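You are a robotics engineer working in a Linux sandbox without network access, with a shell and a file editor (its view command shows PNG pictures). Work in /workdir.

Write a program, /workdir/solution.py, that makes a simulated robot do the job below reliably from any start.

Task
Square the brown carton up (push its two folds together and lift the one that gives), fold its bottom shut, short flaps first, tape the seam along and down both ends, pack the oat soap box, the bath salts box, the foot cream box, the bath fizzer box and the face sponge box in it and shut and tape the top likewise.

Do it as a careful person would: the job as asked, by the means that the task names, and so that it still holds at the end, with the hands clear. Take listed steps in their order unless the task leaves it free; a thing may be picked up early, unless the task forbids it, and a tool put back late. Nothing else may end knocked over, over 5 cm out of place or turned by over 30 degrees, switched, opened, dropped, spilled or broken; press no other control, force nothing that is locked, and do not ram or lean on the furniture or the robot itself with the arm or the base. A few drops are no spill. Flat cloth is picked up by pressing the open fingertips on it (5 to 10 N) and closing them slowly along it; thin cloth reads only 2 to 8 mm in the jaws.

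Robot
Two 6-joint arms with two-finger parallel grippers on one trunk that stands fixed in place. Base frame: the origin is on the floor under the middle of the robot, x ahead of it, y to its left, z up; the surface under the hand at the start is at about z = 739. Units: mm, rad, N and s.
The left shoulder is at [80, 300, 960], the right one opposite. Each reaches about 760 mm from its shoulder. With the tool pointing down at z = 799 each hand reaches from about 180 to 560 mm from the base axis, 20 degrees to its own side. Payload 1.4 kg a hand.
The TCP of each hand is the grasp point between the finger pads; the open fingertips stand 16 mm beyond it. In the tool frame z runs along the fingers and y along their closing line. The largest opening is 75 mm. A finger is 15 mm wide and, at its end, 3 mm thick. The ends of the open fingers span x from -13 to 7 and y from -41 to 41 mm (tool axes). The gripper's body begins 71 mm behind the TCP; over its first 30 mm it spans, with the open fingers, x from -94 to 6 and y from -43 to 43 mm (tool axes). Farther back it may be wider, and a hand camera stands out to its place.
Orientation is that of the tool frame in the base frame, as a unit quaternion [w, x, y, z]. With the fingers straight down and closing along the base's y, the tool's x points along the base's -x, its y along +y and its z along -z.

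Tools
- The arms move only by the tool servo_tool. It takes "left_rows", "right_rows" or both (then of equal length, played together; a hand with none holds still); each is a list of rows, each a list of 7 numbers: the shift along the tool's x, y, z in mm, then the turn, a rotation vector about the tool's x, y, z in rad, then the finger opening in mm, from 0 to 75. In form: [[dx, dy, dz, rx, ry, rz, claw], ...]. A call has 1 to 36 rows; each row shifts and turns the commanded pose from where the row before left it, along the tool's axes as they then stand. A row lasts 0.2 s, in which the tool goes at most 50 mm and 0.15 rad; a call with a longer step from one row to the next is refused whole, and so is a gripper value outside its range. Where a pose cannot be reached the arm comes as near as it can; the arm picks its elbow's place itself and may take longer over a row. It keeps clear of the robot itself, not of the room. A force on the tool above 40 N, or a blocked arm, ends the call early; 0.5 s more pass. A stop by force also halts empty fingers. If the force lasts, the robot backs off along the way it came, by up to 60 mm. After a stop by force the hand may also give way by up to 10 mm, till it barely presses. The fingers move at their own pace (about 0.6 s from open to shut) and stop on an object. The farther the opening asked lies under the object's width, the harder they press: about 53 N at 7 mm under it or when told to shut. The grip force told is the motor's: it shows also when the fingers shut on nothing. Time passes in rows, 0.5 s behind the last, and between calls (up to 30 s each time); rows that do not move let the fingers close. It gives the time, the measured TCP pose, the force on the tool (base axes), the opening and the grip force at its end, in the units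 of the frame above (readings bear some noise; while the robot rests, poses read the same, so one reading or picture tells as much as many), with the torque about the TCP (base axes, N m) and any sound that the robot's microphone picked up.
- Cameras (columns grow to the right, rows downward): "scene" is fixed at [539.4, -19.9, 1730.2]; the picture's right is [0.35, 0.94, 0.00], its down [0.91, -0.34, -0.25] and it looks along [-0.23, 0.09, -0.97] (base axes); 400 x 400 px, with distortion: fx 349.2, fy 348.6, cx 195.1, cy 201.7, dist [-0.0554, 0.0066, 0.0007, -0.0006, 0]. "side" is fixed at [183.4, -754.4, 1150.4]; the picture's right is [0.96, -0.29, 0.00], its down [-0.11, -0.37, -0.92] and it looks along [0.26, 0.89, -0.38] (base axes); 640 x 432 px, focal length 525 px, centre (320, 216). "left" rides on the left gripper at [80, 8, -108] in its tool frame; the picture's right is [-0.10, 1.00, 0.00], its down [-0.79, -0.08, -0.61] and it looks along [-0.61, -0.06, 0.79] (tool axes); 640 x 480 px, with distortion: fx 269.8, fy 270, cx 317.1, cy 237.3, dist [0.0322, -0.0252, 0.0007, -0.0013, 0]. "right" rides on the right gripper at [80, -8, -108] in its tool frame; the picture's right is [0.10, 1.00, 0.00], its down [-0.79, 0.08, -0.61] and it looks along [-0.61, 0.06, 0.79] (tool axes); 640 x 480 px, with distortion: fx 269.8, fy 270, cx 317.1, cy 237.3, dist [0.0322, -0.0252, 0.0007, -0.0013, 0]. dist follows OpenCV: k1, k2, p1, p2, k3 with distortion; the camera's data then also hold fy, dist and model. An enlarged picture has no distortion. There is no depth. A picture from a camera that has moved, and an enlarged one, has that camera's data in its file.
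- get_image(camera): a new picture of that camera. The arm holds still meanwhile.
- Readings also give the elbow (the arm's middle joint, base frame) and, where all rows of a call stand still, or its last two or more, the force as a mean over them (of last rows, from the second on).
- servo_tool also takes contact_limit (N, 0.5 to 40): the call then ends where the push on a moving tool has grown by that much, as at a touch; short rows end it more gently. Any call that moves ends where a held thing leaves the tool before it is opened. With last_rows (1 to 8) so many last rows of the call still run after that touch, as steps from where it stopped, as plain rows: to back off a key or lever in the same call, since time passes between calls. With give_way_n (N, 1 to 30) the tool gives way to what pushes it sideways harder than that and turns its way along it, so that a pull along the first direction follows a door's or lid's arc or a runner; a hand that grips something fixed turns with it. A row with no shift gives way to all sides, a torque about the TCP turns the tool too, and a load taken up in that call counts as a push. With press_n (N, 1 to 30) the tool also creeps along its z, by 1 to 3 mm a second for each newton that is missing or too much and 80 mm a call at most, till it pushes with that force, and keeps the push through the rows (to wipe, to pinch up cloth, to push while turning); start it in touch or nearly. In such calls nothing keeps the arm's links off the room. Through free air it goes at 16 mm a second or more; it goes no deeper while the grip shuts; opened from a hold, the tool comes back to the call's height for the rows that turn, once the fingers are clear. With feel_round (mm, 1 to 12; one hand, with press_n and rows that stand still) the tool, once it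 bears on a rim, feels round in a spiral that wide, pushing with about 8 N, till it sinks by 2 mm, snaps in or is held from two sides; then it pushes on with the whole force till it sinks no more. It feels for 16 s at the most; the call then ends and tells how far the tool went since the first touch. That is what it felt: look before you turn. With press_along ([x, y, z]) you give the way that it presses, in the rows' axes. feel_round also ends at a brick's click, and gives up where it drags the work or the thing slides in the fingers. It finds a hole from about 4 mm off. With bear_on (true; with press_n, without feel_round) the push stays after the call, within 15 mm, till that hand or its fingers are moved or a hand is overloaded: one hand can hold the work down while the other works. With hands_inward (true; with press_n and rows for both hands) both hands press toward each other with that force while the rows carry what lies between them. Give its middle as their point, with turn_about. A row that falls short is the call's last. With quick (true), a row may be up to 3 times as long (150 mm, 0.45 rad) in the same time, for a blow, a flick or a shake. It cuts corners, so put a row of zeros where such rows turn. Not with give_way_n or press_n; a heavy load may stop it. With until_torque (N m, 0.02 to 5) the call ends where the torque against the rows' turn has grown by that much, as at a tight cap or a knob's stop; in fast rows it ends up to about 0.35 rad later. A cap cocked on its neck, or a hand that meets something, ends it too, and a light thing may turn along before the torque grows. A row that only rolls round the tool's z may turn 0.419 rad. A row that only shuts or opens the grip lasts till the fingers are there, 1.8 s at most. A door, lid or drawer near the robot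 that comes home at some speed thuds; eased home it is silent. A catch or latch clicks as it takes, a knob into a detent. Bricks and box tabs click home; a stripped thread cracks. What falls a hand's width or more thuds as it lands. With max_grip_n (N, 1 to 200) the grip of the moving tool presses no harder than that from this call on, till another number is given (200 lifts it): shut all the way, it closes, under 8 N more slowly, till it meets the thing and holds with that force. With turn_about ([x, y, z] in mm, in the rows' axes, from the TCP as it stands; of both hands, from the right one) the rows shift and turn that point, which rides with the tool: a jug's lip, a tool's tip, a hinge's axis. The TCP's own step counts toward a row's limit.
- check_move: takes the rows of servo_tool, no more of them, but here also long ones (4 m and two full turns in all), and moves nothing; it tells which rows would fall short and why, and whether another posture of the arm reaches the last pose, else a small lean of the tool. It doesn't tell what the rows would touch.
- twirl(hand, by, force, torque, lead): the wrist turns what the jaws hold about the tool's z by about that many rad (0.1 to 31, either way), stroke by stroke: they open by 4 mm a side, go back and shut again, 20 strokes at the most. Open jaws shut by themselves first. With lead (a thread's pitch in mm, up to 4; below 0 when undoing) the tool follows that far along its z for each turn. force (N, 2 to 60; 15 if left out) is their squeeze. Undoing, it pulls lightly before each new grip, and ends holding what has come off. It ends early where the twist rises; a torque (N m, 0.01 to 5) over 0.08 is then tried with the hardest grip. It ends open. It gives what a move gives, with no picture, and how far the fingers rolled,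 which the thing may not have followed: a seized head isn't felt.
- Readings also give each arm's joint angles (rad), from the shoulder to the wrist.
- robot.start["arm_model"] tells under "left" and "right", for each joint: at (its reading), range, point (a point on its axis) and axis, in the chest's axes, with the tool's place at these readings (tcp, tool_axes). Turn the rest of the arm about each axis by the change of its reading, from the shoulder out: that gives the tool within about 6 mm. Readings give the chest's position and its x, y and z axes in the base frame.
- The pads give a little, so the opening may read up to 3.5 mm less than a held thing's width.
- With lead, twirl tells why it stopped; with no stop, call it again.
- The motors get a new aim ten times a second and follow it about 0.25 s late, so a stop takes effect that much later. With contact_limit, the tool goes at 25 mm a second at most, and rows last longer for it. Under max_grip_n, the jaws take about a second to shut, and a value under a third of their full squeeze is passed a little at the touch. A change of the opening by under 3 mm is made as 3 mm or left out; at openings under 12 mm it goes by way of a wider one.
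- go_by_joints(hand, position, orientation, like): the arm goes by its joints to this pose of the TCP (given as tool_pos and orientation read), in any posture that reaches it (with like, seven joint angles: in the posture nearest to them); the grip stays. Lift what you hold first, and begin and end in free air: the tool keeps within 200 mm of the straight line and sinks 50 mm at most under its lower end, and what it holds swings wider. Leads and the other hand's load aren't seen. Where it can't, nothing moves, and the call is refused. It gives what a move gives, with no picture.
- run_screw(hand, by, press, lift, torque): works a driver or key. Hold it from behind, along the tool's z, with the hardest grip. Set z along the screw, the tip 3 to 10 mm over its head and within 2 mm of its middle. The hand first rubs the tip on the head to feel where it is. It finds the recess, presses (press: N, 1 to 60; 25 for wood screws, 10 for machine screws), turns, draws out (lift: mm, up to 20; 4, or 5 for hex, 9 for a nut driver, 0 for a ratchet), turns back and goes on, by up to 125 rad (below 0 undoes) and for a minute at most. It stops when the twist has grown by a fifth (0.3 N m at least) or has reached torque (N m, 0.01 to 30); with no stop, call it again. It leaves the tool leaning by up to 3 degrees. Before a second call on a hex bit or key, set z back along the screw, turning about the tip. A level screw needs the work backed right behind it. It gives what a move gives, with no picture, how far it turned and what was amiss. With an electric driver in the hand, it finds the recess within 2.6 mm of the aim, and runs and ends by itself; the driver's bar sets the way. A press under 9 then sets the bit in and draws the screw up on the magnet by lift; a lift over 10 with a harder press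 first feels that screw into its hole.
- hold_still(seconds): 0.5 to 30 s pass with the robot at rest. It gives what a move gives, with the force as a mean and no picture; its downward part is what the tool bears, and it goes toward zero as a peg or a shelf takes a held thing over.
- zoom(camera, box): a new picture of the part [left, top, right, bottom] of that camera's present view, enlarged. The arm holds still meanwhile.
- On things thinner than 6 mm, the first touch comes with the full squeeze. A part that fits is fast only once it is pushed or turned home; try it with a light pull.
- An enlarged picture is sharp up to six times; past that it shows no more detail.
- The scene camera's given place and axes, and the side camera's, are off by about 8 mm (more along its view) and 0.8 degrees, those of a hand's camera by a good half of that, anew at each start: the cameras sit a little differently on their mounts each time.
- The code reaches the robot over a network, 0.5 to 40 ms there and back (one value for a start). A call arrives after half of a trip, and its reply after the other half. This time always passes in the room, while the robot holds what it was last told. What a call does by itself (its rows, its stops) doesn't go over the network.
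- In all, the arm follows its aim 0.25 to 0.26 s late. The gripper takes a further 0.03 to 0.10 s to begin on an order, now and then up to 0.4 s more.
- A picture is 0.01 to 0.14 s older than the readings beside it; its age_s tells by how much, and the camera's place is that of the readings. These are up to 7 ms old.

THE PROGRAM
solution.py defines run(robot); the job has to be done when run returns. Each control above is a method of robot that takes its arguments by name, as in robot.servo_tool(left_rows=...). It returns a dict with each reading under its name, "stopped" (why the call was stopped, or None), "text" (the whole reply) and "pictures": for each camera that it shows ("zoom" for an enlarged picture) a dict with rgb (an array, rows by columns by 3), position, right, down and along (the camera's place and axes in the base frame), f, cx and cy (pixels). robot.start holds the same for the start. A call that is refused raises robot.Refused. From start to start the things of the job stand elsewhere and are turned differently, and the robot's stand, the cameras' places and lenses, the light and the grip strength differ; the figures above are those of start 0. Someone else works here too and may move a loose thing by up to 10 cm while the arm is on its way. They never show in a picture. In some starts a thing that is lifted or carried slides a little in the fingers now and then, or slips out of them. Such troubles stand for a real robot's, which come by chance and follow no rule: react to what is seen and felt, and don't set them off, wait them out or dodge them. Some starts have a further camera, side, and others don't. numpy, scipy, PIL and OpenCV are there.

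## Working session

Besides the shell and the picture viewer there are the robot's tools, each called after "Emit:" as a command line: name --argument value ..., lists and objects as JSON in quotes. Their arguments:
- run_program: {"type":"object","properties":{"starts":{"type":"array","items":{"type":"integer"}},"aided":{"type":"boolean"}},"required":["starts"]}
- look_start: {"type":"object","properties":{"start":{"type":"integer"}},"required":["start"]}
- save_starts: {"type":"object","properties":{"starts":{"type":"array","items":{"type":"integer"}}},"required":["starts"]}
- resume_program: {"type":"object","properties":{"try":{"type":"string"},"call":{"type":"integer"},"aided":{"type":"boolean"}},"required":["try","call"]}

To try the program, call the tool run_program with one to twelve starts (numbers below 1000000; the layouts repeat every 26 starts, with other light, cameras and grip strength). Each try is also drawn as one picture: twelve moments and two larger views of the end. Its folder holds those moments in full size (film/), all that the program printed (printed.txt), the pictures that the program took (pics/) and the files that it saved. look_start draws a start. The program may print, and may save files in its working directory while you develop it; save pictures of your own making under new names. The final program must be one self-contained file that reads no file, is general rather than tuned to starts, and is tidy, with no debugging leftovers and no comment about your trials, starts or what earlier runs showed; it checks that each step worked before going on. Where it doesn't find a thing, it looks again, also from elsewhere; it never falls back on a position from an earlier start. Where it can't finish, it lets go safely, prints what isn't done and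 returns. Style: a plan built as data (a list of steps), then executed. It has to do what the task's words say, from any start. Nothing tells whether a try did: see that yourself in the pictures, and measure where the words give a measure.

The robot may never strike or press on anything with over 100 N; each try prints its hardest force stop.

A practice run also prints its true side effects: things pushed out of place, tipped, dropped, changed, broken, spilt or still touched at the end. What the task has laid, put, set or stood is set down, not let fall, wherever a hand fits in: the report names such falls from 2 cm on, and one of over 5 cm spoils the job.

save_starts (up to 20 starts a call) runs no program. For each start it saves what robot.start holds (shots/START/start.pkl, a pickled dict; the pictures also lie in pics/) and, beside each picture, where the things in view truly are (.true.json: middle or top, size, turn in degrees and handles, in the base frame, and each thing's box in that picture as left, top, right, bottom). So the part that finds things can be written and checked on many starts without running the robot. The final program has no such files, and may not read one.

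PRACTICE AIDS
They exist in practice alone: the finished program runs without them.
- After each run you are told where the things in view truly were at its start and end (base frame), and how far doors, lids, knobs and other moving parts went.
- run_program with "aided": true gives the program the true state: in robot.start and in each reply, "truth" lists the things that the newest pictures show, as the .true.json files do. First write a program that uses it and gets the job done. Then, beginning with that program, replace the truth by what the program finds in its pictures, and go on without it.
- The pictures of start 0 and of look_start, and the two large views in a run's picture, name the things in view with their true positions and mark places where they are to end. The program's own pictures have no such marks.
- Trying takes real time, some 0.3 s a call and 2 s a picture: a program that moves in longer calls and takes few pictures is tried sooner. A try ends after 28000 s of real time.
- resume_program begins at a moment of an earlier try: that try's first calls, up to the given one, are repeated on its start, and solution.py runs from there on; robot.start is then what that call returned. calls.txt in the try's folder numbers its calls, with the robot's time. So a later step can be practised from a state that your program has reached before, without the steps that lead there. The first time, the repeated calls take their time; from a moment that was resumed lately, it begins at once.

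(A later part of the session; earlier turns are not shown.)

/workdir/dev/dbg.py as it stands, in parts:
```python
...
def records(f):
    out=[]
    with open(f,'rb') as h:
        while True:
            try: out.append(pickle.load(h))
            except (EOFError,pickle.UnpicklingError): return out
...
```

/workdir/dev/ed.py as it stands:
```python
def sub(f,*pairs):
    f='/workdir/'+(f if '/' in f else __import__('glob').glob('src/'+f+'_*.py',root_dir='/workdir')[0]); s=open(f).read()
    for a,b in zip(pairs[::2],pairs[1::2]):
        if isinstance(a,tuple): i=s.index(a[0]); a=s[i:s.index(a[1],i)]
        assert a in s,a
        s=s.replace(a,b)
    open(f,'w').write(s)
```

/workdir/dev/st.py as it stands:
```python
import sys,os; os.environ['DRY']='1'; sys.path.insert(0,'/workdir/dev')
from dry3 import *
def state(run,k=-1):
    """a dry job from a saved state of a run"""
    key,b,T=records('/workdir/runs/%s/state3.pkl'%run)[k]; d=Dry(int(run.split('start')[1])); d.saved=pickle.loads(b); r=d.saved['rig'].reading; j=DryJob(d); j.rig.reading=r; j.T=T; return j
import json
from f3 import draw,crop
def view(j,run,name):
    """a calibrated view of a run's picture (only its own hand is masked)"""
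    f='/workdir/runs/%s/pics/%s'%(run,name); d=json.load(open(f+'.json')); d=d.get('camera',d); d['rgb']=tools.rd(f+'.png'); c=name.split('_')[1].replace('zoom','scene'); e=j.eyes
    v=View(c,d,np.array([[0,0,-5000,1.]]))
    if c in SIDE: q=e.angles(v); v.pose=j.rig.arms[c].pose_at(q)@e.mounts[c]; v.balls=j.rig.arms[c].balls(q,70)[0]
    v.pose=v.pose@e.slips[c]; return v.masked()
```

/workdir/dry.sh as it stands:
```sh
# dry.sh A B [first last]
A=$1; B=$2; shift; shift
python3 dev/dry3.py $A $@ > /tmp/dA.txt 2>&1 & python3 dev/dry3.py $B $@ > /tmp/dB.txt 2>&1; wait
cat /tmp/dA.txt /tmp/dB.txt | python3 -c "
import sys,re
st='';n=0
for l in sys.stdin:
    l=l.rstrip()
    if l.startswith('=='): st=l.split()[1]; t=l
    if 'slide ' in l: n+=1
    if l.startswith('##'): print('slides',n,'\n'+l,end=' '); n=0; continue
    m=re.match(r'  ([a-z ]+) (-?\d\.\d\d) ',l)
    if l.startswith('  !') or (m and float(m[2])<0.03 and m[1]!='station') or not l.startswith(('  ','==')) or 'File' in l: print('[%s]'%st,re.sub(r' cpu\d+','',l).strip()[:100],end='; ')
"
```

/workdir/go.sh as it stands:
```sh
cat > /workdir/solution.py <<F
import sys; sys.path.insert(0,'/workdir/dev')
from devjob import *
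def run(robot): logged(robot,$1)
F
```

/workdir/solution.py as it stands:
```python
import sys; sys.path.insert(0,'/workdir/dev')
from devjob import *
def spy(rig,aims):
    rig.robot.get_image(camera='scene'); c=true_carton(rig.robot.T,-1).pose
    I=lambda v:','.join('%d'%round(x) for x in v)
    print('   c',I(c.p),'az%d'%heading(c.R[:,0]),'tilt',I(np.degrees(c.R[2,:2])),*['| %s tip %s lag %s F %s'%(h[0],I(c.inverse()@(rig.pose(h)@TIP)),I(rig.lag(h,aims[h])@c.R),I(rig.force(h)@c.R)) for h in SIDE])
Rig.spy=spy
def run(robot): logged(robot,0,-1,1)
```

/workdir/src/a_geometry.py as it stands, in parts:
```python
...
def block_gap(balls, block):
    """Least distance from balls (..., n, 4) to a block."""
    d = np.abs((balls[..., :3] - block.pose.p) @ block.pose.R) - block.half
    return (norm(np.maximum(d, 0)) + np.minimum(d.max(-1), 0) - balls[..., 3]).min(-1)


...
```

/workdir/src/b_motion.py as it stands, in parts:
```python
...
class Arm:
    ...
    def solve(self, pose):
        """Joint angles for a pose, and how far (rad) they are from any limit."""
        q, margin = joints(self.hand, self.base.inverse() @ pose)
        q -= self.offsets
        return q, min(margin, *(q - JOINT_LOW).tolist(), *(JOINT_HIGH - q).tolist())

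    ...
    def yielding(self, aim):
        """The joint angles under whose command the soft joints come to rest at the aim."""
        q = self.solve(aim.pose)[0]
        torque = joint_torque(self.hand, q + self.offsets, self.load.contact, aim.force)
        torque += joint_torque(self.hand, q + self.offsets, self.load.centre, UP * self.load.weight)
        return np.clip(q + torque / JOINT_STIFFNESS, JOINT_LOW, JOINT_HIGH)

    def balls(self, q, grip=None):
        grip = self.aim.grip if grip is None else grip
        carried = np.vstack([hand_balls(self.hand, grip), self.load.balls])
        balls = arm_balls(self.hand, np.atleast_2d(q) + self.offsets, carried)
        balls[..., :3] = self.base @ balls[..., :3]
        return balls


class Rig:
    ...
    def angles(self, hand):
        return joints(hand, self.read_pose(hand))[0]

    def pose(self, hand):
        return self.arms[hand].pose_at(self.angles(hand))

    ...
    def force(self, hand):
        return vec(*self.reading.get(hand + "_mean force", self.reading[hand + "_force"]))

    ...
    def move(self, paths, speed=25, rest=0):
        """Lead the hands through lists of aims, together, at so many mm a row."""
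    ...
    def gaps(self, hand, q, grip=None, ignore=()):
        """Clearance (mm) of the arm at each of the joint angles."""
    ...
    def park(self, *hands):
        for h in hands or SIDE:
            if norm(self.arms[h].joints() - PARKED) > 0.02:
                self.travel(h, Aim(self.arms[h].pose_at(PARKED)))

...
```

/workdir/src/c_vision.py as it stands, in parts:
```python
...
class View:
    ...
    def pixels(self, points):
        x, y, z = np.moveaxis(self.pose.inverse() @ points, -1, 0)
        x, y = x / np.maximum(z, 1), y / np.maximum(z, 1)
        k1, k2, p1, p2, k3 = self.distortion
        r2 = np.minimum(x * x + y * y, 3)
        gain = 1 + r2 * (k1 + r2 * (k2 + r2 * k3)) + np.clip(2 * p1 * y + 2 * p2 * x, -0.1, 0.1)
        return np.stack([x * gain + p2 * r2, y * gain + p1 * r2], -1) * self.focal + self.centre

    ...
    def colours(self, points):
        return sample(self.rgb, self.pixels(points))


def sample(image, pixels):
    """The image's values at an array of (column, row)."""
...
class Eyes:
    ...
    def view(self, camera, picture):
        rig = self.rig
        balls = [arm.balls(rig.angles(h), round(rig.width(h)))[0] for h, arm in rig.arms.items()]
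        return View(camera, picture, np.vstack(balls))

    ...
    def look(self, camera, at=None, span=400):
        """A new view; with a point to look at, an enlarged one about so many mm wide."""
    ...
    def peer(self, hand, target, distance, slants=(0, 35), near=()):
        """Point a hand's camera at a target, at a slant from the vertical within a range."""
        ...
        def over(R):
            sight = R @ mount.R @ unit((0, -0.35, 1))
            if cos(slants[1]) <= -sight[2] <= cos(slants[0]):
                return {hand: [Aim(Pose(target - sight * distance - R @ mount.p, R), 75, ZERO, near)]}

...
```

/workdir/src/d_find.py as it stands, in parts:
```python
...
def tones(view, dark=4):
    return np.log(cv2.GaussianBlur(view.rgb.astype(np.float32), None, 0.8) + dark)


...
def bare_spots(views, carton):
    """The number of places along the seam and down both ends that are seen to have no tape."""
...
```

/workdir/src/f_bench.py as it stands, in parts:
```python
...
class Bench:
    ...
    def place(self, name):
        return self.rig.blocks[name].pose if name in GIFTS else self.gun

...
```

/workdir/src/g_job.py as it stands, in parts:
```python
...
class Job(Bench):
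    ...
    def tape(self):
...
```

```bash
cd /workdir && python3 - <<'E'
import sys; sys.path.insert(0,'dev')
from ed import sub
sub('d',"""        ruddy = sample(cv2.blur(tones(view, 10), (3, 3)), view.pixels(points)) @ (1, 0, -1)
""","""        colours = sample(cv2.blur(tones(view, 10), (3, 3)), view.pixels(points))
        red, _, blue = (colours[:, :2] - colours[:, 2:].mean(1, keepdims=True)).T
""","""np.fmax(contrasts, ruddy[:, :2].min(1) - ruddy[:, 2:].mean(1))[shown]""","""np.fmax(contrasts, np.maximum(red - blue, red).min(0))[shown]""",
'''that are seen to have no tape."""''','''that are seen to have no tape.

    The tape is redder than the card beside it, or brighter where it glares.
    """''')
sub('b',"""        commands = {h: [self.arms[h].yielding(aim) if aim.force.any() else q for aim, q in zip(path, angles[h])]
                    for h, path in paths.items()}
""","""        commands = {h: [(self.arms[h].yielding(aim) if aim.force.any() else q) - self.arms[h].offsets
                        for aim, q in zip(path, angles[h])] for h, path in paths.items()}
""","block_gap(balls[h], ROBOT_BLOCKS[0]).min() / 40)","(block_gap(balls[h], ROBOT_BLOCKS[0]).min() - self.berth) / 30)",
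"""        self.sounds = []
""","""        self.sounds = []
        self.berth = 10
""","""            trouble = self.reading["stopped"]
""","""            self.berth = min(20, self.berth + 3 * ("meet the robot's body" in self.reading["text"]))
            trouble = self.reading["stopped"]
""")
sub('c',"""    def calibrate(self""",'''    def overlook(self, target):
        """Views of a place from straight over it, and from the nearer hand's resting place."""
        hand = "left" if target[1] > 0 else "right"
        self.peer(hand, target, 330, (0, 25))
        views = [self.look(hand)]
        self.rig.park(hand)
        return [*views, self.look(hand), self.look("scene", target)]

    def calibrate(self''')
sub('f',('''        """Find a thing in the given views''','            found = find'),'''        """Find a thing in the given views, else in new ones of its place and of those beside it."""
        places = [place + y * self.table.pose.R[:, 1] for y in (0, 130, -130)]
        others = (outlook(at) for at in places for outlook in (self.eyes.watch, self.eyes.overlook))
        for views in itertools.chain([views] if views else [], others):
''')
E
cat dev/dry3.py; cat dev/devjob.py
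```

```text
"""dry3.py STARTS(comma) step step ...: offline run from a calibrated survey"""
import sys,os; os.environ['DRY']='1'; sys.path[:0]=['/workdir/dev','/workdir','/workdir/src']
from devjob import *
import tools,traceback
import g_job
g_job.bare_spots=lambda *a:0; g_job.bare_spots.contrasts=0
class Refused(Exception): pass
class Dry:
    Refused=Refused
    def __init__(s,n): s.S=s.start=tools.load(n%26); s.t=0; s.saved=None; s.seen=set()
    def rep(s,**k):
        r=dict(s.S,text='clock:',pictures={},clock=s.t,stopped=None); r.update(k)
        for h,a in s.rig.arms.items():
            P=tool_pose(h,a.joints()); q=Rotation.from_matrix(P.R).as_quat(); F=a.aim.force
            r[h+'_tool_pos']=list(P.p); r[h+'_orientation']=[q[3],*q[:3]]; r[h+'_width']=max(a.aim.grip,22 if a.load.weight else 3); r[h+'_force']=list(-F)
        return r
    def servo_tool(s,max_grip_n=None,**k):
        s.t+=.2*max(len(v) for v in k.values())+.5
        for h,a in s.rig.arms.items():
            m=a.solve(a.aim.pose)[1]; B=[k for k,b in [*enumerate(ROBOT_BLOCKS),*s.rig.blocks.items()] if k not in('carton','table','tape gun','handle',*GIFTS) and block_gap(a.balls(a.joints()),b)[0]<3]
            w=(h,*[f.lineno for f in traceback.extract_stack() if 'g_job' in f.filename])
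            if h+'_rows' in k and (m<.01 or B) and w not in s.seen: print('  !',w,'margin %.2f'%m,B); s.seen.add(w)
        if max_grip_n:
            h=list(k)[0][:-5]; a=s.rig.arms[h].aim; B=[b for n,b in s.rig.blocks.items() if n in GIFTS and norm(b.pose.p-a.pose.p)<40]
            if not B and a.grip==0: return s.rep()|{h+'_width':22}
            if B and a.grip==0: return s.rep()|{h+'_width':2*B[0].half[np.abs(a.pose.R[:,1]@B[0].pose.R).argmax()]}
        return s.rep()
    def hold_still(s,seconds): s.t+=seconds; return s.rep()
    def get_image(s,camera): return s.rep(pictures={camera:s.S['pictures'][camera]})
    def zoom(s,camera,box): return s.rep(pictures={'zoom':s.S['pictures'][camera]})
class DryJob(Dev):
    def see_gun(s,views=None): s.mark('tape gun',s.gun)
    def see_gift(s,name,views=None): pass
    def see_load(s,*a): return 0
    def roll(s,*a): return Job.roll(s,*a) or 1
    def see_packed(s,n,box,views=None): s.packed[n]=Block(Pose((0,50*SLOTS[n].side,-25)),GIFTS[n]/2); s.rig.blocks.pop(n,0)
    def see_carton(s,views=None): views or s.eyes.watch(s.carton.pose.p); s.expect(s.carton)
def world(n):
    f='/workdir/cal/w%d.pkl'%n
    if not os.path.exists(f) and n>12:
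        d=pickle.loads(records(sorted(glob.glob('/workdir/runs/*_start%d/state3.pkl'%n))[-1])[1][1]); B=d['rig'].blocks
        V=records(sorted(glob.glob('/workdir/runs/*_start%d/views.pkl'%n))[-1])[0]; B['table']=d['table']=tb=find_table(V[1],d['height']); B['wall']=Block(tb.pose@Pose((0,tb.half[1]+200,0)),vec(1500,200,1500))
        pickle.dump((B,dict(table=tb,height=d['height'],gun=d['gun'],gun_home=d['gun'],gifts={k:B[k].pose for k in GIFTS},flat=d['carton'].flat)),open(f,'wb'))
    if not os.path.exists(f):
        if n<13: V,T,e,z,m=pickle.load(open('/workdir/cal/%d.pkl'%n,'rb'))
        else:
            S=tools.load(n); T=tools.truth(n); z=T['brown carton']['foot_top_z'][0]; rg=Rig(Dry(n)); bl=np.vstack([a.balls(a.joints())[0] for a in rg.arms.values()]); V=[View(c,S['pictures'][c],bl).masked() for c in ('scene','scene','left','right')]
        tb=find_table(V,z); P=lambda k:level(*T[k]['centre'],T[k]['yaw'])
        B={'table':tb,'leaflet':find_leaflet(V[1:4]+V[10:12]+V[18:],tb),'wall':Block(tb.pose@Pose((0,tb.half[1]+200,0)),vec(1500,200,1500))}
        for k in ('gift tray','tape tray'): B[k]=Block(P(k),vec(*T[k]['size'])/2)
        G=T['red tape gun']; gun=level(*G['handles'][0],G['yaw'])@Pose((233,-33,0))
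        pickle.dump((B,dict(table=tb,height=z,gun=gun,gun_home=gun,gifts={k:P(k) for k in GIFTS},flat=P('brown carton')@Pose((75,0,z+7-T['brown carton']['centre'][2])))),open(f,'wb'))
    return pickle.load(open(f,'rb'))
def job(n):
    j=DryJob(Dry(n)); j.rig.blocks,d=world(n); j.__dict__.update(d); j.expect(lying(j.flat,0)); j.see_gun()
    for k in GIFTS: j.rig.blocks[k]=Block(j.gifts[k],GIFTS[k]/2)
    for a in j.rig.arms.values(): a.aim=Aim(a.pose_at(PARKED),75); a.command=a.aim.pose
    return j
if __name__=='__main__':
    for n in map(int,sys.argv[1].split(',')):
        print('#####',n); j=job(n)
        try: j.do(*(list(map(int,sys.argv[2:])) or [1]),tries=1)
        except Stop: pass
def why(rig,paths,ignore=('carton','table')):
    for h,P in paths.items():
        o=[]
        for a in P:
            q,m=rig.arms[h].solve(a.pose); b=rig.arms[h].balls(q,a.grip); lim=np.minimum(q-JOINT_LOW,JOINT_HIGH-q)
            C=[(m-.05,'j%d'%lim.argmin() if lim.min()<=m else 'reach')]+[(block_gap(b[:,6:],k)[0]/25,'near%d'%i) for i,k in enumerate(a.near)]+[(block_gap(b,k)[0]/60,str(n)[:6]) for n,k in [*enumerate(ROBOT_BLOCKS),*rig.blocks.items()] if n not in ignore]
            o.append('%.2f:%s'%min(C))
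        print('   ',h,*o)
import sys,traceback,contextlib; sys.path.insert(0,'/workdir/dev')
from dbg import *
from g_job import *
def short(o):
    if isinstance(o,Pose): return '%d,%d/%d'%(*o.p[:2],heading(o.R[:,0]))
    if isinstance(o,(tuple,list)): return '('+' '.join(short(x) for x in o)+')'
    if isinstance(o,np.ndarray): return str(o[:,2].round(1)) if o.ndim==2 else str(o.round())
    return '%.3g'%o if isinstance(o,float) else str(o)
def compare(s,what,f):
    T=s.rig.robot.T; I=lambda v:','.join('%d'%round(x) for x in v)
    if not f: return 'NOTHING '+I(100*np.array(s.supports if what=='carton' else []))
    P=getattr(f,'pose',f); o='%s az%d'%(I(P.p[:2]),heading(P.R[:,0]))+(' sk%.1f f%s q%s'%(f.skew,I(f.flaps),I(100*np.array(s.supports))) if what=='carton' else '')
    try:
        if what=='carton':
            c=true_carton(T,1 if f.below else -1); return o+' | err %s a%.1f sk%.1f f%s'%(I(P.p-c.pose.p),wrap(heading(P.R[:,0])-heading(c.pose.R[:,0])),c.skew,I(np.nan_to_num(c.flaps,nan=-99)))
        if what=='tape gun': t=T['red tape gun']; return o+' | err %s a%.1f'%(I(P@(-233,33,0)-t['handles'][0]),wrap(heading(P.R[:,0])-t['yaw']))
        t=T['brown carton' if 'flat' in what else what]; return o+' | err %s a%.1f'%(I(P@(-75*('flat' in what),0,0)-t['centre']),wrap(heading(P.R[:,0])-t['yaw'],90))
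    except Exception: return o
class Dev(Job):
    def __init__(s,robot):
        spy=Spy(robot); old=spy.saved()
        if old: s.__dict__.update(old); s.rig.robot=spy; s.rig.reading=spy.start; s.rig.sounds=[]; s.__dict__.setdefault('packed',{}); s.__dict__.setdefault('guesses',[s.carton]); s.rig.blocks.pop('gun',0) and s.mark('tape gun',s.gun)
        else:
            Job.__init__(s,spy); s.rig.cams={c:dict(p,rgb=np.zeros(np.shape(p['rgb'])[:2]+(1,),np.uint8)) for c,p in spy.start['pictures'].items() if c=='side'}
        def keep():
            s.rig.reading={k:v for k,v in s.rig.reading.items() if k!='pictures'}; return s.__dict__
        spy.keep=keep; s.t0=time.time()
        if DRY: robot.rig=s.rig; robot.job=s
    def note(s,what,ease=None,option=None,views=None,**k):
        if ease is not None or option is not None: print(' ',what,'' if ease is None else '%.2f'%ease,short(option),'cpu%d'%(time.time()-s.t0) if DRY else '',flush=True)
        if 'failed' in k:
            if not DRY:
                print('  tips',*[s.carton.top.inverse()@(s.rig.pose(h)@TIP) for h in SIDE if s.carton],[f.lineno for f in traceback.extract_tb(sys.exc_info()[2]) if 'g_job' in f.filename]); snap(s.rig,'#%d'%s.rig.robot.n,SIDE,s.carton and s.carton.pose.p)
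                views=[s.eyes.look('scene',s.carton and s.carton.pose.p),*map(s.eyes.look,SIDE)]
            s.left-=1
            if not s.left: raise Stop()
        if DRY: return
        if 'snap' in k: snap(s.rig,'#%d %s'%(s.rig.robot.n,what),[h for h,a in s.rig.arms.items() if a.aim.grip<70],k['snap'])
        if 'inside' in k:
            T=s.rig.robot.T; s.seenT={**getattr(s,'seenT',{}),**T}
            try: c=true_carton(T,1).pose
            except Exception: c=s.carton.pose+vec(-2,0,-1)
            print('   in:',*['%s %s %d'%(n.split()[1],(c.inverse()@T[n]['centre']).round().astype(int),wrap(T[n].get('yaw',0)-heading(c.R[:,0]),180)) for n in GIFTS if n in T and norm(c.p-T[n]['centre'])<120])
        if 'found' in k: print('   saw',what,compare(s,what,k['found']),flush=True)
        if views:
            with open('views.pkl','ab') as f: pickle.dump((what,views,s.rig.robot.T,s.carton,s.height,s.rig.blocks,{h:s.rig.pose(h) for h in SIDE}),f)
    def do(s,first=0,last=None,tries=4):
        first=first or s.rig.robot.step
        if last and last<0: last=first-last
        for k,step in list(enumerate(PLAN))[first:last]:
            s.rig.wait(.5); print('== %d %s (%.0f s, #%d)'%(k,' '.join(step.goal.split()[:4]),s.rig.reading['clock'],s.rig.robot.n),flush=True); s.rig.robot.save(True); s.left=tries
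            if not s.attempt(step): print('GIVEN UP'); break
        if last is None: s.attempt(Step('clear',Job.let_go))
        s.rig.wait(.5); s.rig.robot.save(True)
class Stop(Exception): pass
def logged(robot,*a):
    with open('log.txt','w') as f, contextlib.redirect_stdout(f):
        try: Dev(robot).do(*a)
        except Stop: print('STOPPED')
        except Exception: print('CRASH',traceback.format_exc()[-500:].replace('\n','|'))
    L=open('log.txt').read().splitlines(); k=''
    for l in L:
        if l.startswith('=='): k=l.split()[1]
        elif l and l[0] not in ' #': print('[%s]'%k,l if 'CRASH' in l else l.split(': ',1)[-1][:70])
    print('last step',k)
```

```bash
cd /workdir && python3 - <<'E'
import sys; sys.path.insert(0,'dev')
from ed import sub
sub('b',"""        self.berth = 10
""","",'''that its arms keep clear of."""

''','''that its arms keep clear of."""

    berth = 10

''')
E
cat > /tmp/tb.py <<'E'
import sys; sys.path.insert(0,'/workdir/dev')
from st import *
import d_find
R=records('/workdir/runs/089_start17/views.pkl')
for i in (79,88,102):
    print(d_find.bare_spots(R[i][1],R[i+1][3]),(100*d_find.bare_spots.contrasts).round())
E
python3 /tmp/tb.py; timeout 560 sh dry.sh 19 17 1 19
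```

```text
8 [  1.   5.   6.   6.   0. 101.  22.   5.  68.  99.  99.  nan  nan  -1.   4.]
0 [15. 21. 20. 22. 24. 91. 90. 90. 84. 81. 78. nan nan 38. 38.]
0 [16. 23. 20. 21. 89. 90. 90. 89. 84. 80. 78. nan nan 38. 40.]
slides 0 
##### 19 [10] ! ('left', 629, 566, 561, 282, 239) margin 0.62 [0]; slides 10 
##### 17 [5] slide 0.01 (505,94/109 [117.   0. -22.] ((0 40 45) (0 40 30))); [6] relay -0.07 (0.299 743,-96/61 [ 0.8  0.  -0.6]); [6] ! ('right', 629, 512, 222, 120) margin -0.01 []; [6] ! ('right', 629, 512, 230) margin -0.00 []; [6] ! ('right', 629, 512, 231) margin -0.00 []; [6] ! ('right', 629, 512, 239) margin -0.02 []; [6] ! ('right', 629, 532, 249, 120) margin -0.01 []; [6] ! ('right', 629, 532, 252) margin -0.00 []; [6] ! ('right', 629, 532, 256) margin -0.00 []; [6] ! ('right', 629, 532, 258, 243) margin -0.00 []; [6] ! ('right', 629, 532, 258, 244) margin -0.00 []; [6] ! ('right', 629, 532, 259) margin -0.02 []; [16] slide 0.01 (519,99/132 [117. -35.  10.] ((0 25 30) (0 55 45))); 
```

```bash
cd /workdir && python3 - <<'E'
import sys; sys.path.insert(0,'dev')
from ed import sub
sub('g',"""        rig.move({hand: Aim(over.pose, 0)}, 15)

    def release""","""        is_free = rig.gaps(hand, rig.arms[hand].solve(over.pose)[0], 0, rig.blocks) > 5
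        rig.move({hand: Aim((over if is_free else down[0]).pose, 0)}, 15)

    def release""")
E
mkdir -p old/src091 && cp src/*.py old/src091/; sh go.sh "0,None,4"; cat solution.py; timeout 200 python3 dev/dry3.py 0 1 3 | tail -5
```

```text
import sys; sys.path.insert(0,'/workdir/dev')
from devjob import *
def run(robot): logged(robot,0,None,4)
  station 0.04 (467 -62.1 106 0) cpu11
  squaring 0.06 ((20 42 0) (20 30 0.4)) cpu12
  shut  ([ 0.  0. -0.] [ 0. -0. -0.] 382 14) cpu12
== 2 square the carton up (65 s, #37)
  squaring 0.21 ((20 42 0) (20 42 0.4)) cpu14
```

Emit:
run_program --starts '[2,17,19,21,23,27,30,32,34,35,38,39]' --aided true

```text
start 2: the program ran to its end; ended at 2129 s after 1049 calls; force stops 0; side effects: none; picture: runs/091_start2/film.png
truly, at the start (base frame, mm): oat soap box middle [415.0, 304.0, 756.0], turned -89.0 degrees; brown carton inside top [429.0, -89.0, 811.0], turned -86.0 degrees; bath salts box middle [505.0, 306.0, 759.0], turned -84.0 degrees; foot cream box middle [465.0, 207.0, 756.0], turned -175.0 degrees; bath fizzer box middle [422.0, 125.0, 760.0], turned 179.0 degrees; face sponge box middle [512.0, 131.0, 755.0], turned -172.0 degrees; brown carton left bottom flap middle [386.0, -57.0, 741.0], turned to 0.0 degrees (shut 90.0, open 0.0); brown carton front bottom flap middle [385.0, -92.0, 735.0], turned to 0.0 degrees (shut 90.0, open 0.0); brown carton left wall middle [471.0, -51.0, 741.0], turned to 2.0 degrees (shut 90.0, open 0.0); brown carton back bottom flap middle [396.0, -242.0, 744.0], turned to 0.0 degrees (shut 90.0, open 0.0); gift tray middle [464.0, 221.0, 739.0], turned -177.0 degrees; brown carton right bottom flap middle [403.0, -277.0, 737.0], turned to -0.0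 degrees (shut 90.0, open 0.0); brown carton back wall middle [485.0, -235.0, 744.0], turned to 178.0 degrees (shut 90.0, open 0.0); brown carton left top flap middle [556.0, -44.0, 741.0], turned to 0.0 degrees (shut 90.0, open 0.0); brown carton front top flap middle [562.0, -79.0, 735.0], turned to 0.0 degrees (shut 90.0, open 0.0); brown carton right wall middle [488.0, -270.0, 737.0], turned to 2.0 degrees (shut 90.0, open 0.0)
truly, at the end (base frame, mm): brown carton middle [567.0, -48.0, 785.0], turned -45.0 degrees; oat soap box middle [478.0, -137.0, 756.0], turned -45.0 degrees; brown carton inside top [513.0, -103.0, 741.0], turned -45.0 degrees; bath salts box middle [546.0, -66.0, 759.0], turned -45.0 degrees; foot cream box middle [508.0, -106.0, 756.0], turned 135.0 degrees; bath fizzer box middle [492.0, -122.0, 792.0], turned 137.0 degrees; face sponge box middle [534.0, -78.0, 793.0], turned 135.0 degrees; brown carton back top flap middle [486.0, -130.0, 836.0], turned to 90.3 degrees (shut 90.0, open 0.0); brown carton back wall middle [459.0, -157.0, 785.0], turned to 90.1 degrees (shut 90.0, open 0.0); gift tray middle [464.0, 221.0, 739.0], turned -177.0 degrees; brown carton left top flap middle [460.0, -51.0, 832.0], turned to 90.0 degrees (shut 90.0, open 0.0); brown carton right top flap middle [565.0, -155.0, 832.0], turned to 90.0 degrees (shut 90.0, open 0.0); brown carton left wall middle [433.0, -24.0, 785.0], turned to 89.9 degrees (shut 90.0, open 0.0); brown carton front top flap middle [540.0, -75.0, 836.0], turned to 90.3 degrees (shut 90.0, open 0.0); brown carton back bottom flap middle [486.0, -130.0, 735.0], turned to 90.0 degrees (shut 90.0, open 0.0); brown carton left bottom flap middle [460.0, -51.0, 738.0], turned to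 89.7 degrees (shut 90.0, open 0.0)
truly, parts that move: brown carton left bottom flap turns from 90 (shut) to 0 (open) degrees: 0 at the start, 0 to 144.5 on the way, 89.7 at the end; brown carton front bottom flap turns from 90 (shut) to 0 (open) degrees: 0 at the start, -2.3 to 90.3 on the way, 90 at the end; brown carton left wall turns from 90 (shut) to 0 (open) degrees: 2 at the start, 2 to 135 on the way, 89.9 at the end; brown carton back bottom flap turns from 90 (shut) to 0 (open) degrees: 0 at the start, -1.6 to 90.3 on the way, 90 at the end; brown carton right bottom flap turns from 90 (shut) to 0 (open) degrees: -0 at the start, -0.4 to 143.2 on the way, 89.7 at the end; brown carton back wall turns from 90 (shut) to 0 (open) degrees: 178 at the start, 45 to 178 on the way, 90.1 at the end; brown carton left top flap turns from 90 (shut) to 0 (open) degrees: 0 at the start, -0.7 to 143.2 on the way, 90 at the end; brown carton front top flap turns from 90 (shut) to 0 (open) degrees: 0 at the start, -0.1 to 90.3 on the way, 90.3 at the end
[7] the fingertips have slipped
[8] the fingertips have slipped
[11] the gap between the boxes is too narrow
[11] the gap between the boxes is too narrow
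last step 18

start 17: the program ran to its end; ended at 1894 s after 962 calls; force stops 0; side effects: none; picture: runs/091_start17/film.png
truly, at the start (base frame, mm): brown carton middle [501.0, 172.0, 735.0], turned -55.0 degrees; oat soap box middle [420.0, 455.0, 756.0], turned -150.0 degrees; brown carton inside top [464.0, 147.0, 812.0], turned -55.0 degrees; bath salts box middle [466.0, 377.0, 759.0], turned -145.0 degrees; foot cream box middle [360.0, 365.0, 756.0], turned 124.0 degrees; bath fizzer box middle [267.0, 362.0, 760.0], turned 118.0 degrees; face sponge box middle [316.0, 286.0, 755.0], turned 127.0 degrees; gift tray middle [372.0, 372.0, 740.0], turned 122.0 degrees; brown carton left bottom flap middle [411.0, 153.0, 741.0], turned to 0.0 degrees (shut 90.0, open 0.0); brown carton front bottom flap middle [428.0, 122.0, 735.0], turned to 0.0 degrees (shut 90.0, open 0.0); brown carton back bottom flap middle [513.0, -2.0, 744.0], turned to 0.0 degrees (shut 90.0, open 0.0); brown carton right bottom flap middle [536.0, -28.0, 737.0], turned to -0.0 degrees (shut 90.0, open 0.0); brown carton left wall middle [481.0, 201.0, 741.0], turned to 2.0 degrees (shut 90.0, open 0.0); brown carton back wall middle [586.0, 49.0, 744.0], turned to 178.0 degrees (shut 90.0, open 0.0); brown carton right wall middle [606.0, 20.0, 737.0], turned to 2.0 degrees (shut 90.0, open 0.0); brown carton left top flap middle [551.0, 249.0, 741.0], turned to 0.0 degrees (shut 90.0, open 0.0)
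truly, at the end (base frame, mm): brown carton middle [569.0, 120.0, 785.0], turned -28.0 degrees; oat soap box middle [506.0, 11.0, 755.0], turned 152.0 degrees; brown carton inside top [533.0, 52.0, 741.0], turned -28.0 degrees; bath salts box middle [556.0, 96.0, 759.0], turned 152.0 degrees; foot cream box middle [533.0, 53.0, 756.0], turned 151.0 degrees; bath fizzer box middle [516.0, 14.0, 792.0], turned -29.0 degrees; face sponge box middle [553.0, 84.0, 793.0], turned 62.0 degrees; brown carton left top flap middle [468.0, 86.0, 832.0], turned to 90.0 degrees (shut 90.0, open 0.0); brown carton back top flap middle [515.0, 18.0, 836.0], turned to 90.3 degrees (shut 90.0, open 0.0); brown carton left wall middle [434.0, 104.0, 785.0], turned to 89.9 degrees (shut 90.0, open 0.0); brown carton front top flap middle [551.0, 86.0, 836.0], turned to 90.3 degrees (shut 90.0, open 0.0); brown carton back wall middle [497.0, -16.0, 785.0], turned to 90.1 degrees (shut 90.0, open 0.0); brown carton right top flap middle [598.0, 17.0, 832.0], turned to 90.0 degrees (shut 90.0, open 0.0); brown carton left bottom flap middle [468.0, 86.0, 739.0], turned to 89.7 degrees (shut 90.0, open 0.0); brown carton back bottom flap middle [515.0, 18.0, 735.0], turned to 90.0 degrees (shut 90.0, open 0.0); brown carton front bottom flap middle [551.0, 86.0, 735.0], turned to 90.0 degrees (shut 90.0, open 0.0)
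truly, parts that move: brown carton left bottom flap turns from 90 (shut) to 0 (open) degrees: 0 at the start, 0 to 143.4 on the way, 89.7 at the end; brown carton front bottom flap turns from 90 (shut) to 0 (open) degrees: 0 at the start, -0.3 to 90.3 on the way, 90 at the end; brown carton back bottom flap turns from 90 (shut) to 0 (open) degrees: 0 at the start, -2.1 to 90.3 on the way, 90 at the end; brown carton right bottom flap turns from 90 (shut) to 0 (open) degrees: -0 at the start, -0 to 142.9 on the way, 89.7 at the end; brown carton left wall turns from 90 (shut) to 0 (open) degrees: 2 at the start, 2 to 135 on the way, 89.9 at the end; brown carton back wall turns from 90 (shut) to 0 (open) degrees: 178 at the start, 45 to 178 on the way, 90.1 at the end; brown carton right wall turns from 90 (shut) to 0 (open) degrees: 2 at the start, 2 to 135 on the way, 89.9 at the end; brown carton left top flap turns from 90 (shut) to 0 (open) degrees: 0 at the start, 0 to 145.9 on the way, 90 at the end
[18] the tape gun has been moved out of the hand's reach
[18] the arm has no room for moving the tape gun
[18] the arm has no room for moving the tape gun
[18] the arm has no room for moving the tape gun
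[18] STOPPED
last step 18

start 19: the program ran to its end; ended at 2156 s after 1121 calls; force stops 0; side effects: none; picture: runs/091_start19/film.png
truly, at the start (base frame, mm): brown carton middle [419.0, 148.0, 742.0], turned -47.0 degrees; oat soap box middle [163.0, 467.0, 763.0], turned -53.0 degrees; brown carton inside top [387.0, 118.0, 818.0], turned -47.0 degrees; bath salts box middle [235.0, 521.0, 766.0], turned -48.0 degrees; foot cream box middle [260.0, 417.0, 763.0], turned -139.0 degrees; bath fizzer box middle [274.0, 326.0, 767.0], turned -145.0 degrees; face sponge box middle [343.0, 384.0, 762.0], turned -136.0 degrees; brown carton left bottom flap middle [333.0, 116.0, 748.0], turned to 0.0 degrees (shut 90.0, open 0.0); brown carton front bottom flap middle [354.0, 88.0, 742.0], turned to 0.0 degrees (shut 90.0, open 0.0); gift tray middle [251.0, 428.0, 746.0], turned -141.0 degrees; brown carton back bottom flap middle [457.0, -22.0, 751.0], turned to 0.0 degrees (shut 90.0, open 0.0); brown carton left wall middle [395.0, 174.0, 748.0], turned to 2.0 degrees (shut 90.0, open 0.0); brown carton right bottom flap middle [483.0, -45.0, 744.0], turned to -0.0 degrees (shut 90.0, open 0.0); brown carton back wall middle [522.0, 39.0, 751.0], turned to 178.0 degrees (shut 90.0, open 0.0); brown carton left top flap middle [458.0, 232.0, 748.0], turned to 0.0 degrees (shut 90.0, open 0.0); brown carton front top flap middle [484.0, 209.0, 742.0], turned to 0.0 degrees (shut 90.0, open 0.0)
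truly, at the end (base frame, mm): brown carton middle [575.0, 104.0, 792.0], turned -32.0 degrees; brown carton inside top [534.0, 39.0, 748.0], turned -32.0 degrees; bath salts box middle [560.0, 81.0, 766.0], turned -32.0 degrees; foot cream box middle [534.0, 38.0, 763.0], turned 148.0 degrees; bath fizzer box middle [513.0, 8.0, 799.0], turned 57.0 degrees; face sponge box middle [552.0, 71.0, 800.0], turned 150.0 degrees; gift tray middle [251.0, 428.0, 746.0], turned -141.0 degrees; brown carton left wall middle [438.0, 98.0, 792.0], turned to 90.7 degrees (shut 90.0, open 0.0); brown carton left top flap middle [471.0, 78.0, 839.0], turned to 90.0 degrees (shut 90.0, open 0.0); brown carton back wall middle [492.0, -25.0, 792.0], turned to 89.3 degrees (shut 90.0, open 0.0); brown carton left bottom flap middle [471.0, 78.0, 745.0], turned to 89.7 degrees (shut 90.0, open 0.0); brown carton front top flap middle [555.0, 72.0, 843.0], turned to 90.3 degrees (shut 90.0, open 0.0); brown carton back top flap middle [512.0, 7.0, 843.0], turned to 90.3 degrees (shut 90.0, open 0.0)
truly, parts that move: brown carton left bottom flap turns from 90 (shut) to 0 (open) degrees: 0 at the start, 0 to 142.9 on the way, 89.7 at the end; brown carton front bottom flap turns from 90 (shut) to 0 (open) degrees: 0 at the start, 0 to 90.3 on the way, 90 at the end; brown carton back bottom flap turns from 90 (shut) to 0 (open) degrees: 0 at the start, -2.4 to 90.3 on the way, 90 at the end; brown carton left wall turns from 90 (shut) to 0 (open) degrees: 2 at the start, 2 to 135 on the way, 90.7 at the end; brown carton right bottom flap turns from 90 (shut) to 0 (open) degrees: -0 at the start, -0.3 to 143.1 on the way, 89.7 at the end; brown carton back wall turns from 90 (shut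) to 0 (open) degrees: 178 at the start, 45 to 178 on the way, 89.3 at the end; brown carton left top flap turns from 90 (shut) to 0 (open) degrees: 0 at the start, -0.5 to 142.9 on the way, 90 at the end; brown carton front top flap turns from 90 (shut) to 0 (open) degrees: 0 at the start, -0.3 to 90.4 on the way, 90.3 at the end
[7] the fingertips have slipped
[10] the left hand has met something on its way
[10] the oat soap box has slipped from the fingers
[17] the arms have no room for steadying the carton
last step 18

start 21: the program ran to its end; ended at 1794 s after 899 calls; force stops 0; side effects: none; picture: runs/091_start21/film.png
truly, at the start (base frame, mm): brown carton middle [403.0, -55.0, 749.0], turned -81.0 degrees; oat soap box middle [566.0, 184.0, 770.0], turned 112.0 degrees; brown carton inside top [359.0, -62.0, 825.0], turned -81.0 degrees; bath salts box middle [483.0, 150.0, 773.0], turned 117.0 degrees; foot cream box middle [485.0, 257.0, 770.0], turned 26.0 degrees; bath fizzer box middle [496.0, 349.0, 774.0], turned 20.0 degrees; face sponge box middle [414.0, 311.0, 769.0], turned 29.0 degrees; brown carton left bottom flap middle [314.0, -33.0, 755.0], turned to 0.0 degrees (shut 90.0, open 0.0); brown carton front bottom flap middle [315.0, -68.0, 749.0], turned to 0.0 degrees (shut 90.0, open 0.0); brown carton left wall middle [398.0, -20.0, 755.0], turned to 2.0 degrees (shut 90.0, open 0.0); brown carton back bottom flap middle [338.0, -216.0, 758.0], turned to 0.0 degrees (shut 90.0, open 0.0); brown carton right bottom flap middle [347.0, -250.0, 751.0], turned to -0.0 degrees (shut 90.0, open 0.0); brown carton back wall middle [425.0, -203.0, 758.0], turned to 178.0 degrees (shut 90.0, open 0.0); gift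 tray middle [491.0, 244.0, 753.0], turned 24.0 degrees; brown carton left top flap middle [482.0, -8.0, 755.0], turned to 0.0 degrees (shut 90.0, open 0.0); brown carton front top flap middle [491.0, -42.0, 749.0], turned to 0.0 degrees (shut 90.0, open 0.0)
truly, at the end (base frame, mm): brown carton middle [547.0, -60.0, 799.0], turned -49.0 degrees; oat soap box middle [450.0, -140.0, 768.0], turned 131.0 degrees; brown carton inside top [490.0, -111.0, 755.0], turned -49.0 degrees; bath salts box middle [524.0, -74.0, 773.0], turned 131.0 degrees; foot cream box middle [485.0, -111.0, 770.0], turned -49.0 degrees; bath fizzer box middle [461.0, -135.0, 806.0], turned -139.0 degrees; face sponge box middle [514.0, -85.0, 807.0], turned -49.0 degrees; brown carton back top flap middle [461.0, -138.0, 850.0], turned to 90.3 degrees (shut 90.0, open 0.0); brown carton back wall middle [433.0, -163.0, 799.0], turned to 90.6 degrees (shut 90.0, open 0.0); brown carton left top flap middle [442.0, -56.0, 846.0], turned to 90.0 degrees (shut 90.0, open 0.0); brown carton right top flap middle [538.0, -167.0, 846.0], turned to 90.0 degrees (shut 90.0, open 0.0); gift tray middle [491.0, 244.0, 753.0], turned 24.0 degrees; red tape gun middle [403.0, -493.0, 783.0], turned -2.0 degrees; brown carton left wall middle [416.0, -28.0, 799.0], turned to 89.4 degrees (shut 90.0, open 0.0); brown carton front top flap middle [519.0, -86.0, 850.0], turned to 90.3 degrees (shut 90.0, open 0.0); brown carton back bottom flap middle [461.0, -138.0, 749.0], turned to 90.0 degrees (shut 90.0, open 0.0)
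truly, parts that move: brown carton left bottom flap turns from 90 (shut) to 0 (open) degrees: 0 at the start, 0 to 145 on the way, 89.7 at the end; brown carton front bottom flap turns from 90 (shut) to 0 (open) degrees: 0 at the start, -0.6 to 90.3 on the way, 90 at the end; brown carton left wall turns from 90 (shut) to 0 (open) degrees: 2 at the start, 2 to 135 on the way, 89.4 at the end; brown carton back bottom flap turns from 90 (shut) to 0 (open) degrees: 0 at the start, -1.7 to 90.3 on the way, 90 at the end; brown carton right bottom flap turns from 90 (shut) to 0 (open) degrees: -0 at the start, -0.2 to 143.9 on the way, 89.7 at the end; brown carton back wall turns from 90 (shut) to 0 (open) degrees: 178 at the start, 45 to 178 on the way, 90.6 at the end; brown carton left top flap turns from 90 (shut) to 0 (open) degrees: 0 at the start, -0.3 to 143 on the way, 90 at the end; brown carton front top flap turns from 90 (shut) to 0 (open) degrees: 0 at the start, -0.6 to 90.3 on the way, 90.3 at the end
[7] the fingertips have slipped
[11] the gap between the boxes is too narrow
last step 18

start 23: the program ran to its end; ended at 2323 s after 1211 calls; force stops 1, the hardest at 40 N; side effects: none; picture: runs/091_start23/film.png
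truly, at the start (base frame, mm): brown carton middle [461.0, 232.0, 732.0], turned -47.0 degrees; oat soap box middle [254.0, 366.0, 753.0], turned 23.0 degrees; brown carton inside top [429.0, 202.0, 809.0], turned -47.0 degrees; bath salts box middle [217.0, 448.0, 756.0], turned 28.0 degrees; foot cream box middle [324.0, 449.0, 753.0], turned -63.0 degrees; bath fizzer box middle [416.0, 441.0, 757.0], turned -69.0 degrees; face sponge box middle [376.0, 522.0, 752.0], turned -60.0 degrees; gift tray middle [311.0, 443.0, 737.0], turned -65.0 degrees; brown carton front bottom flap middle [397.0, 172.0, 732.0], turned to 0.0 degrees (shut 90.0, open 0.0); brown carton left bottom flap middle [375.0, 200.0, 738.0], turned to 0.0 degrees (shut 90.0, open 0.0); brown carton left wall middle [437.0, 258.0, 738.0], turned to 2.0 degrees (shut 90.0, open 0.0); brown carton back bottom flap middle [499.0, 62.0, 741.0], turned to 0.0 degrees (shut 90.0, open 0.0); brown carton left top flap middle [499.0, 316.0, 738.0], turned to 0.0 degrees (shut 90.0, open 0.0); brown carton right bottom flap middle [526.0, 40.0, 735.0], turned to -0.0 degrees (shut 90.0, open 0.0); brown carton front top flap middle [526.0, 293.0, 732.0], turned to 0.0 degrees (shut 90.0, open 0.0); brown carton back wall middle [564.0, 123.0, 741.0], turned to 178.0 degrees (shut 90.0, open 0.0)
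truly, at the end (base frame, mm): brown carton middle [516.0, 9.0, 783.0], turned 158.0 degrees; oat soap box middle [522.0, 36.0, 753.0], turned -22.0 degrees; brown carton inside top [545.0, 80.0, 738.0], turned 158.0 degrees; bath salts box middle [561.0, 128.0, 756.0], turned 158.0 degrees; foot cream box middle [543.0, 80.0, 753.0], turned -22.0 degrees; bath fizzer box middle [528.0, 46.0, 789.0], turned 157.0 degrees; face sponge box middle [557.0, 117.0, 790.0], turned -22.0 degrees; gift tray middle [311.0, 443.0, 737.0], turned -65.0 degrees; brown carton right top flap middle [476.0, 108.0, 829.0], turned to 90.0 degrees (shut 90.0, open 0.0); brown carton right wall middle [440.0, 122.0, 783.0], turned to 89.1 degrees (shut 90.0, open 0.0); brown carton back top flap middle [557.0, 117.0, 833.0], turned to 90.3 degrees (shut 90.0, open 0.0); brown carton right bottom flap middle [476.0, 108.0, 736.0], turned to 89.7 degrees (shut 90.0, open 0.0); brown carton front top flap middle [530.0, 44.0, 833.0], turned to 90.3 degrees (shut 90.0, open 0.0); brown carton back wall middle [571.0, 152.0, 783.0], turned to 90.9 degrees (shut 90.0, open 0.0)
truly, parts that move: brown carton front bottom flap turns from 90 (shut) to 0 (open) degrees: 0 at the start, 0 to 90.4 on the way, 90 at the end; brown carton left bottom flap turns from 90 (shut) to 0 (open) degrees: 0 at the start, 0 to 143.4 on the way, 89.7 at the end; brown carton left wall turns from 90 (shut) to 0 (open) degrees: 2 at the start, 2 to 135 on the way, 89.1 at the end; brown carton back bottom flap turns from 90 (shut) to 0 (open) degrees: 0 at the start, -3.4 to 90.4 on the way, 90 at the end; brown carton left top flap turns from 90 (shut) to 0 (open) degrees: 0 at the start, 0 to 143.7 on the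 way, 90 at the end; brown carton right bottom flap turns from 90 (shut) to 0 (open) degrees: -0 at the start, -0.6 to 146.7 on the way, 89.7 at the end; brown carton front top flap turns from 90 (shut) to 0 (open) degrees: 0 at the start, -1.3 to 90.4 on the way, 90.3 at the end; brown carton back wall turns from 90 (shut) to 0 (open) degrees: 178 at the start, 45 to 178 on the way, 90.9 at the end
[2] stopped in row 6 (right hand): the force on the tool passed its limit 
[6] the fingers have missed the tape gun
[14] the bath fizzer box has slipped from the fingers
last step 18

start 27: the program ran to its end; ended at 1761 s after 930 calls; force stops 0; side effects: none; picture: runs/091_start27/film.png
truly, at the start (base frame, mm): oat soap box middle [653.0, 165.0, 764.0], turned 71.0 degrees; brown carton inside top [456.0, -48.0, 820.0], turned -114.0 degrees; bath salts box middle [568.0, 193.0, 767.0], turned 76.0 degrees; foot cream box middle [640.0, 273.0, 764.0], turned -15.0 degrees; bath fizzer box middle [707.0, 336.0, 768.0], turned -21.0 degrees; face sponge box middle [621.0, 360.0, 763.0], turned -12.0 degrees; brown carton back bottom flap middle [354.0, -167.0, 752.0], turned to 0.0 degrees (shut 90.0, open 0.0); brown carton right bottom flap middle [343.0, -201.0, 746.0], turned to -0.0 degrees (shut 90.0, open 0.0); brown carton front bottom flap middle [415.0, -30.0, 743.0], turned to 0.0 degrees (shut 90.0, open 0.0); brown carton left bottom flap middle [433.0, 0.0, 749.0], turned to 0.0 degrees (shut 90.0, open 0.0); brown carton back wall middle [435.0, -203.0, 752.0], turned to 178.0 degrees (shut 90.0, open 0.0); brown carton right wall middle [421.0, -236.0, 746.0], turned to 2.0 degrees (shut 90.0, open 0.0); brown carton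 left wall middle [511.0, -35.0, 749.0], turned to 2.0 degrees (shut 90.0, open 0.0); brown carton back top flap middle [516.0, -240.0, 752.0], turned to 0.0 degrees (shut 90.0, open 0.0); brown carton front top flap middle [577.0, -103.0, 743.0], turned to 0.0 degrees (shut 90.0, open 0.0); brown carton left top flap middle [588.0, -70.0, 749.0], turned to 0.0 degrees (shut 90.0, open 0.0)
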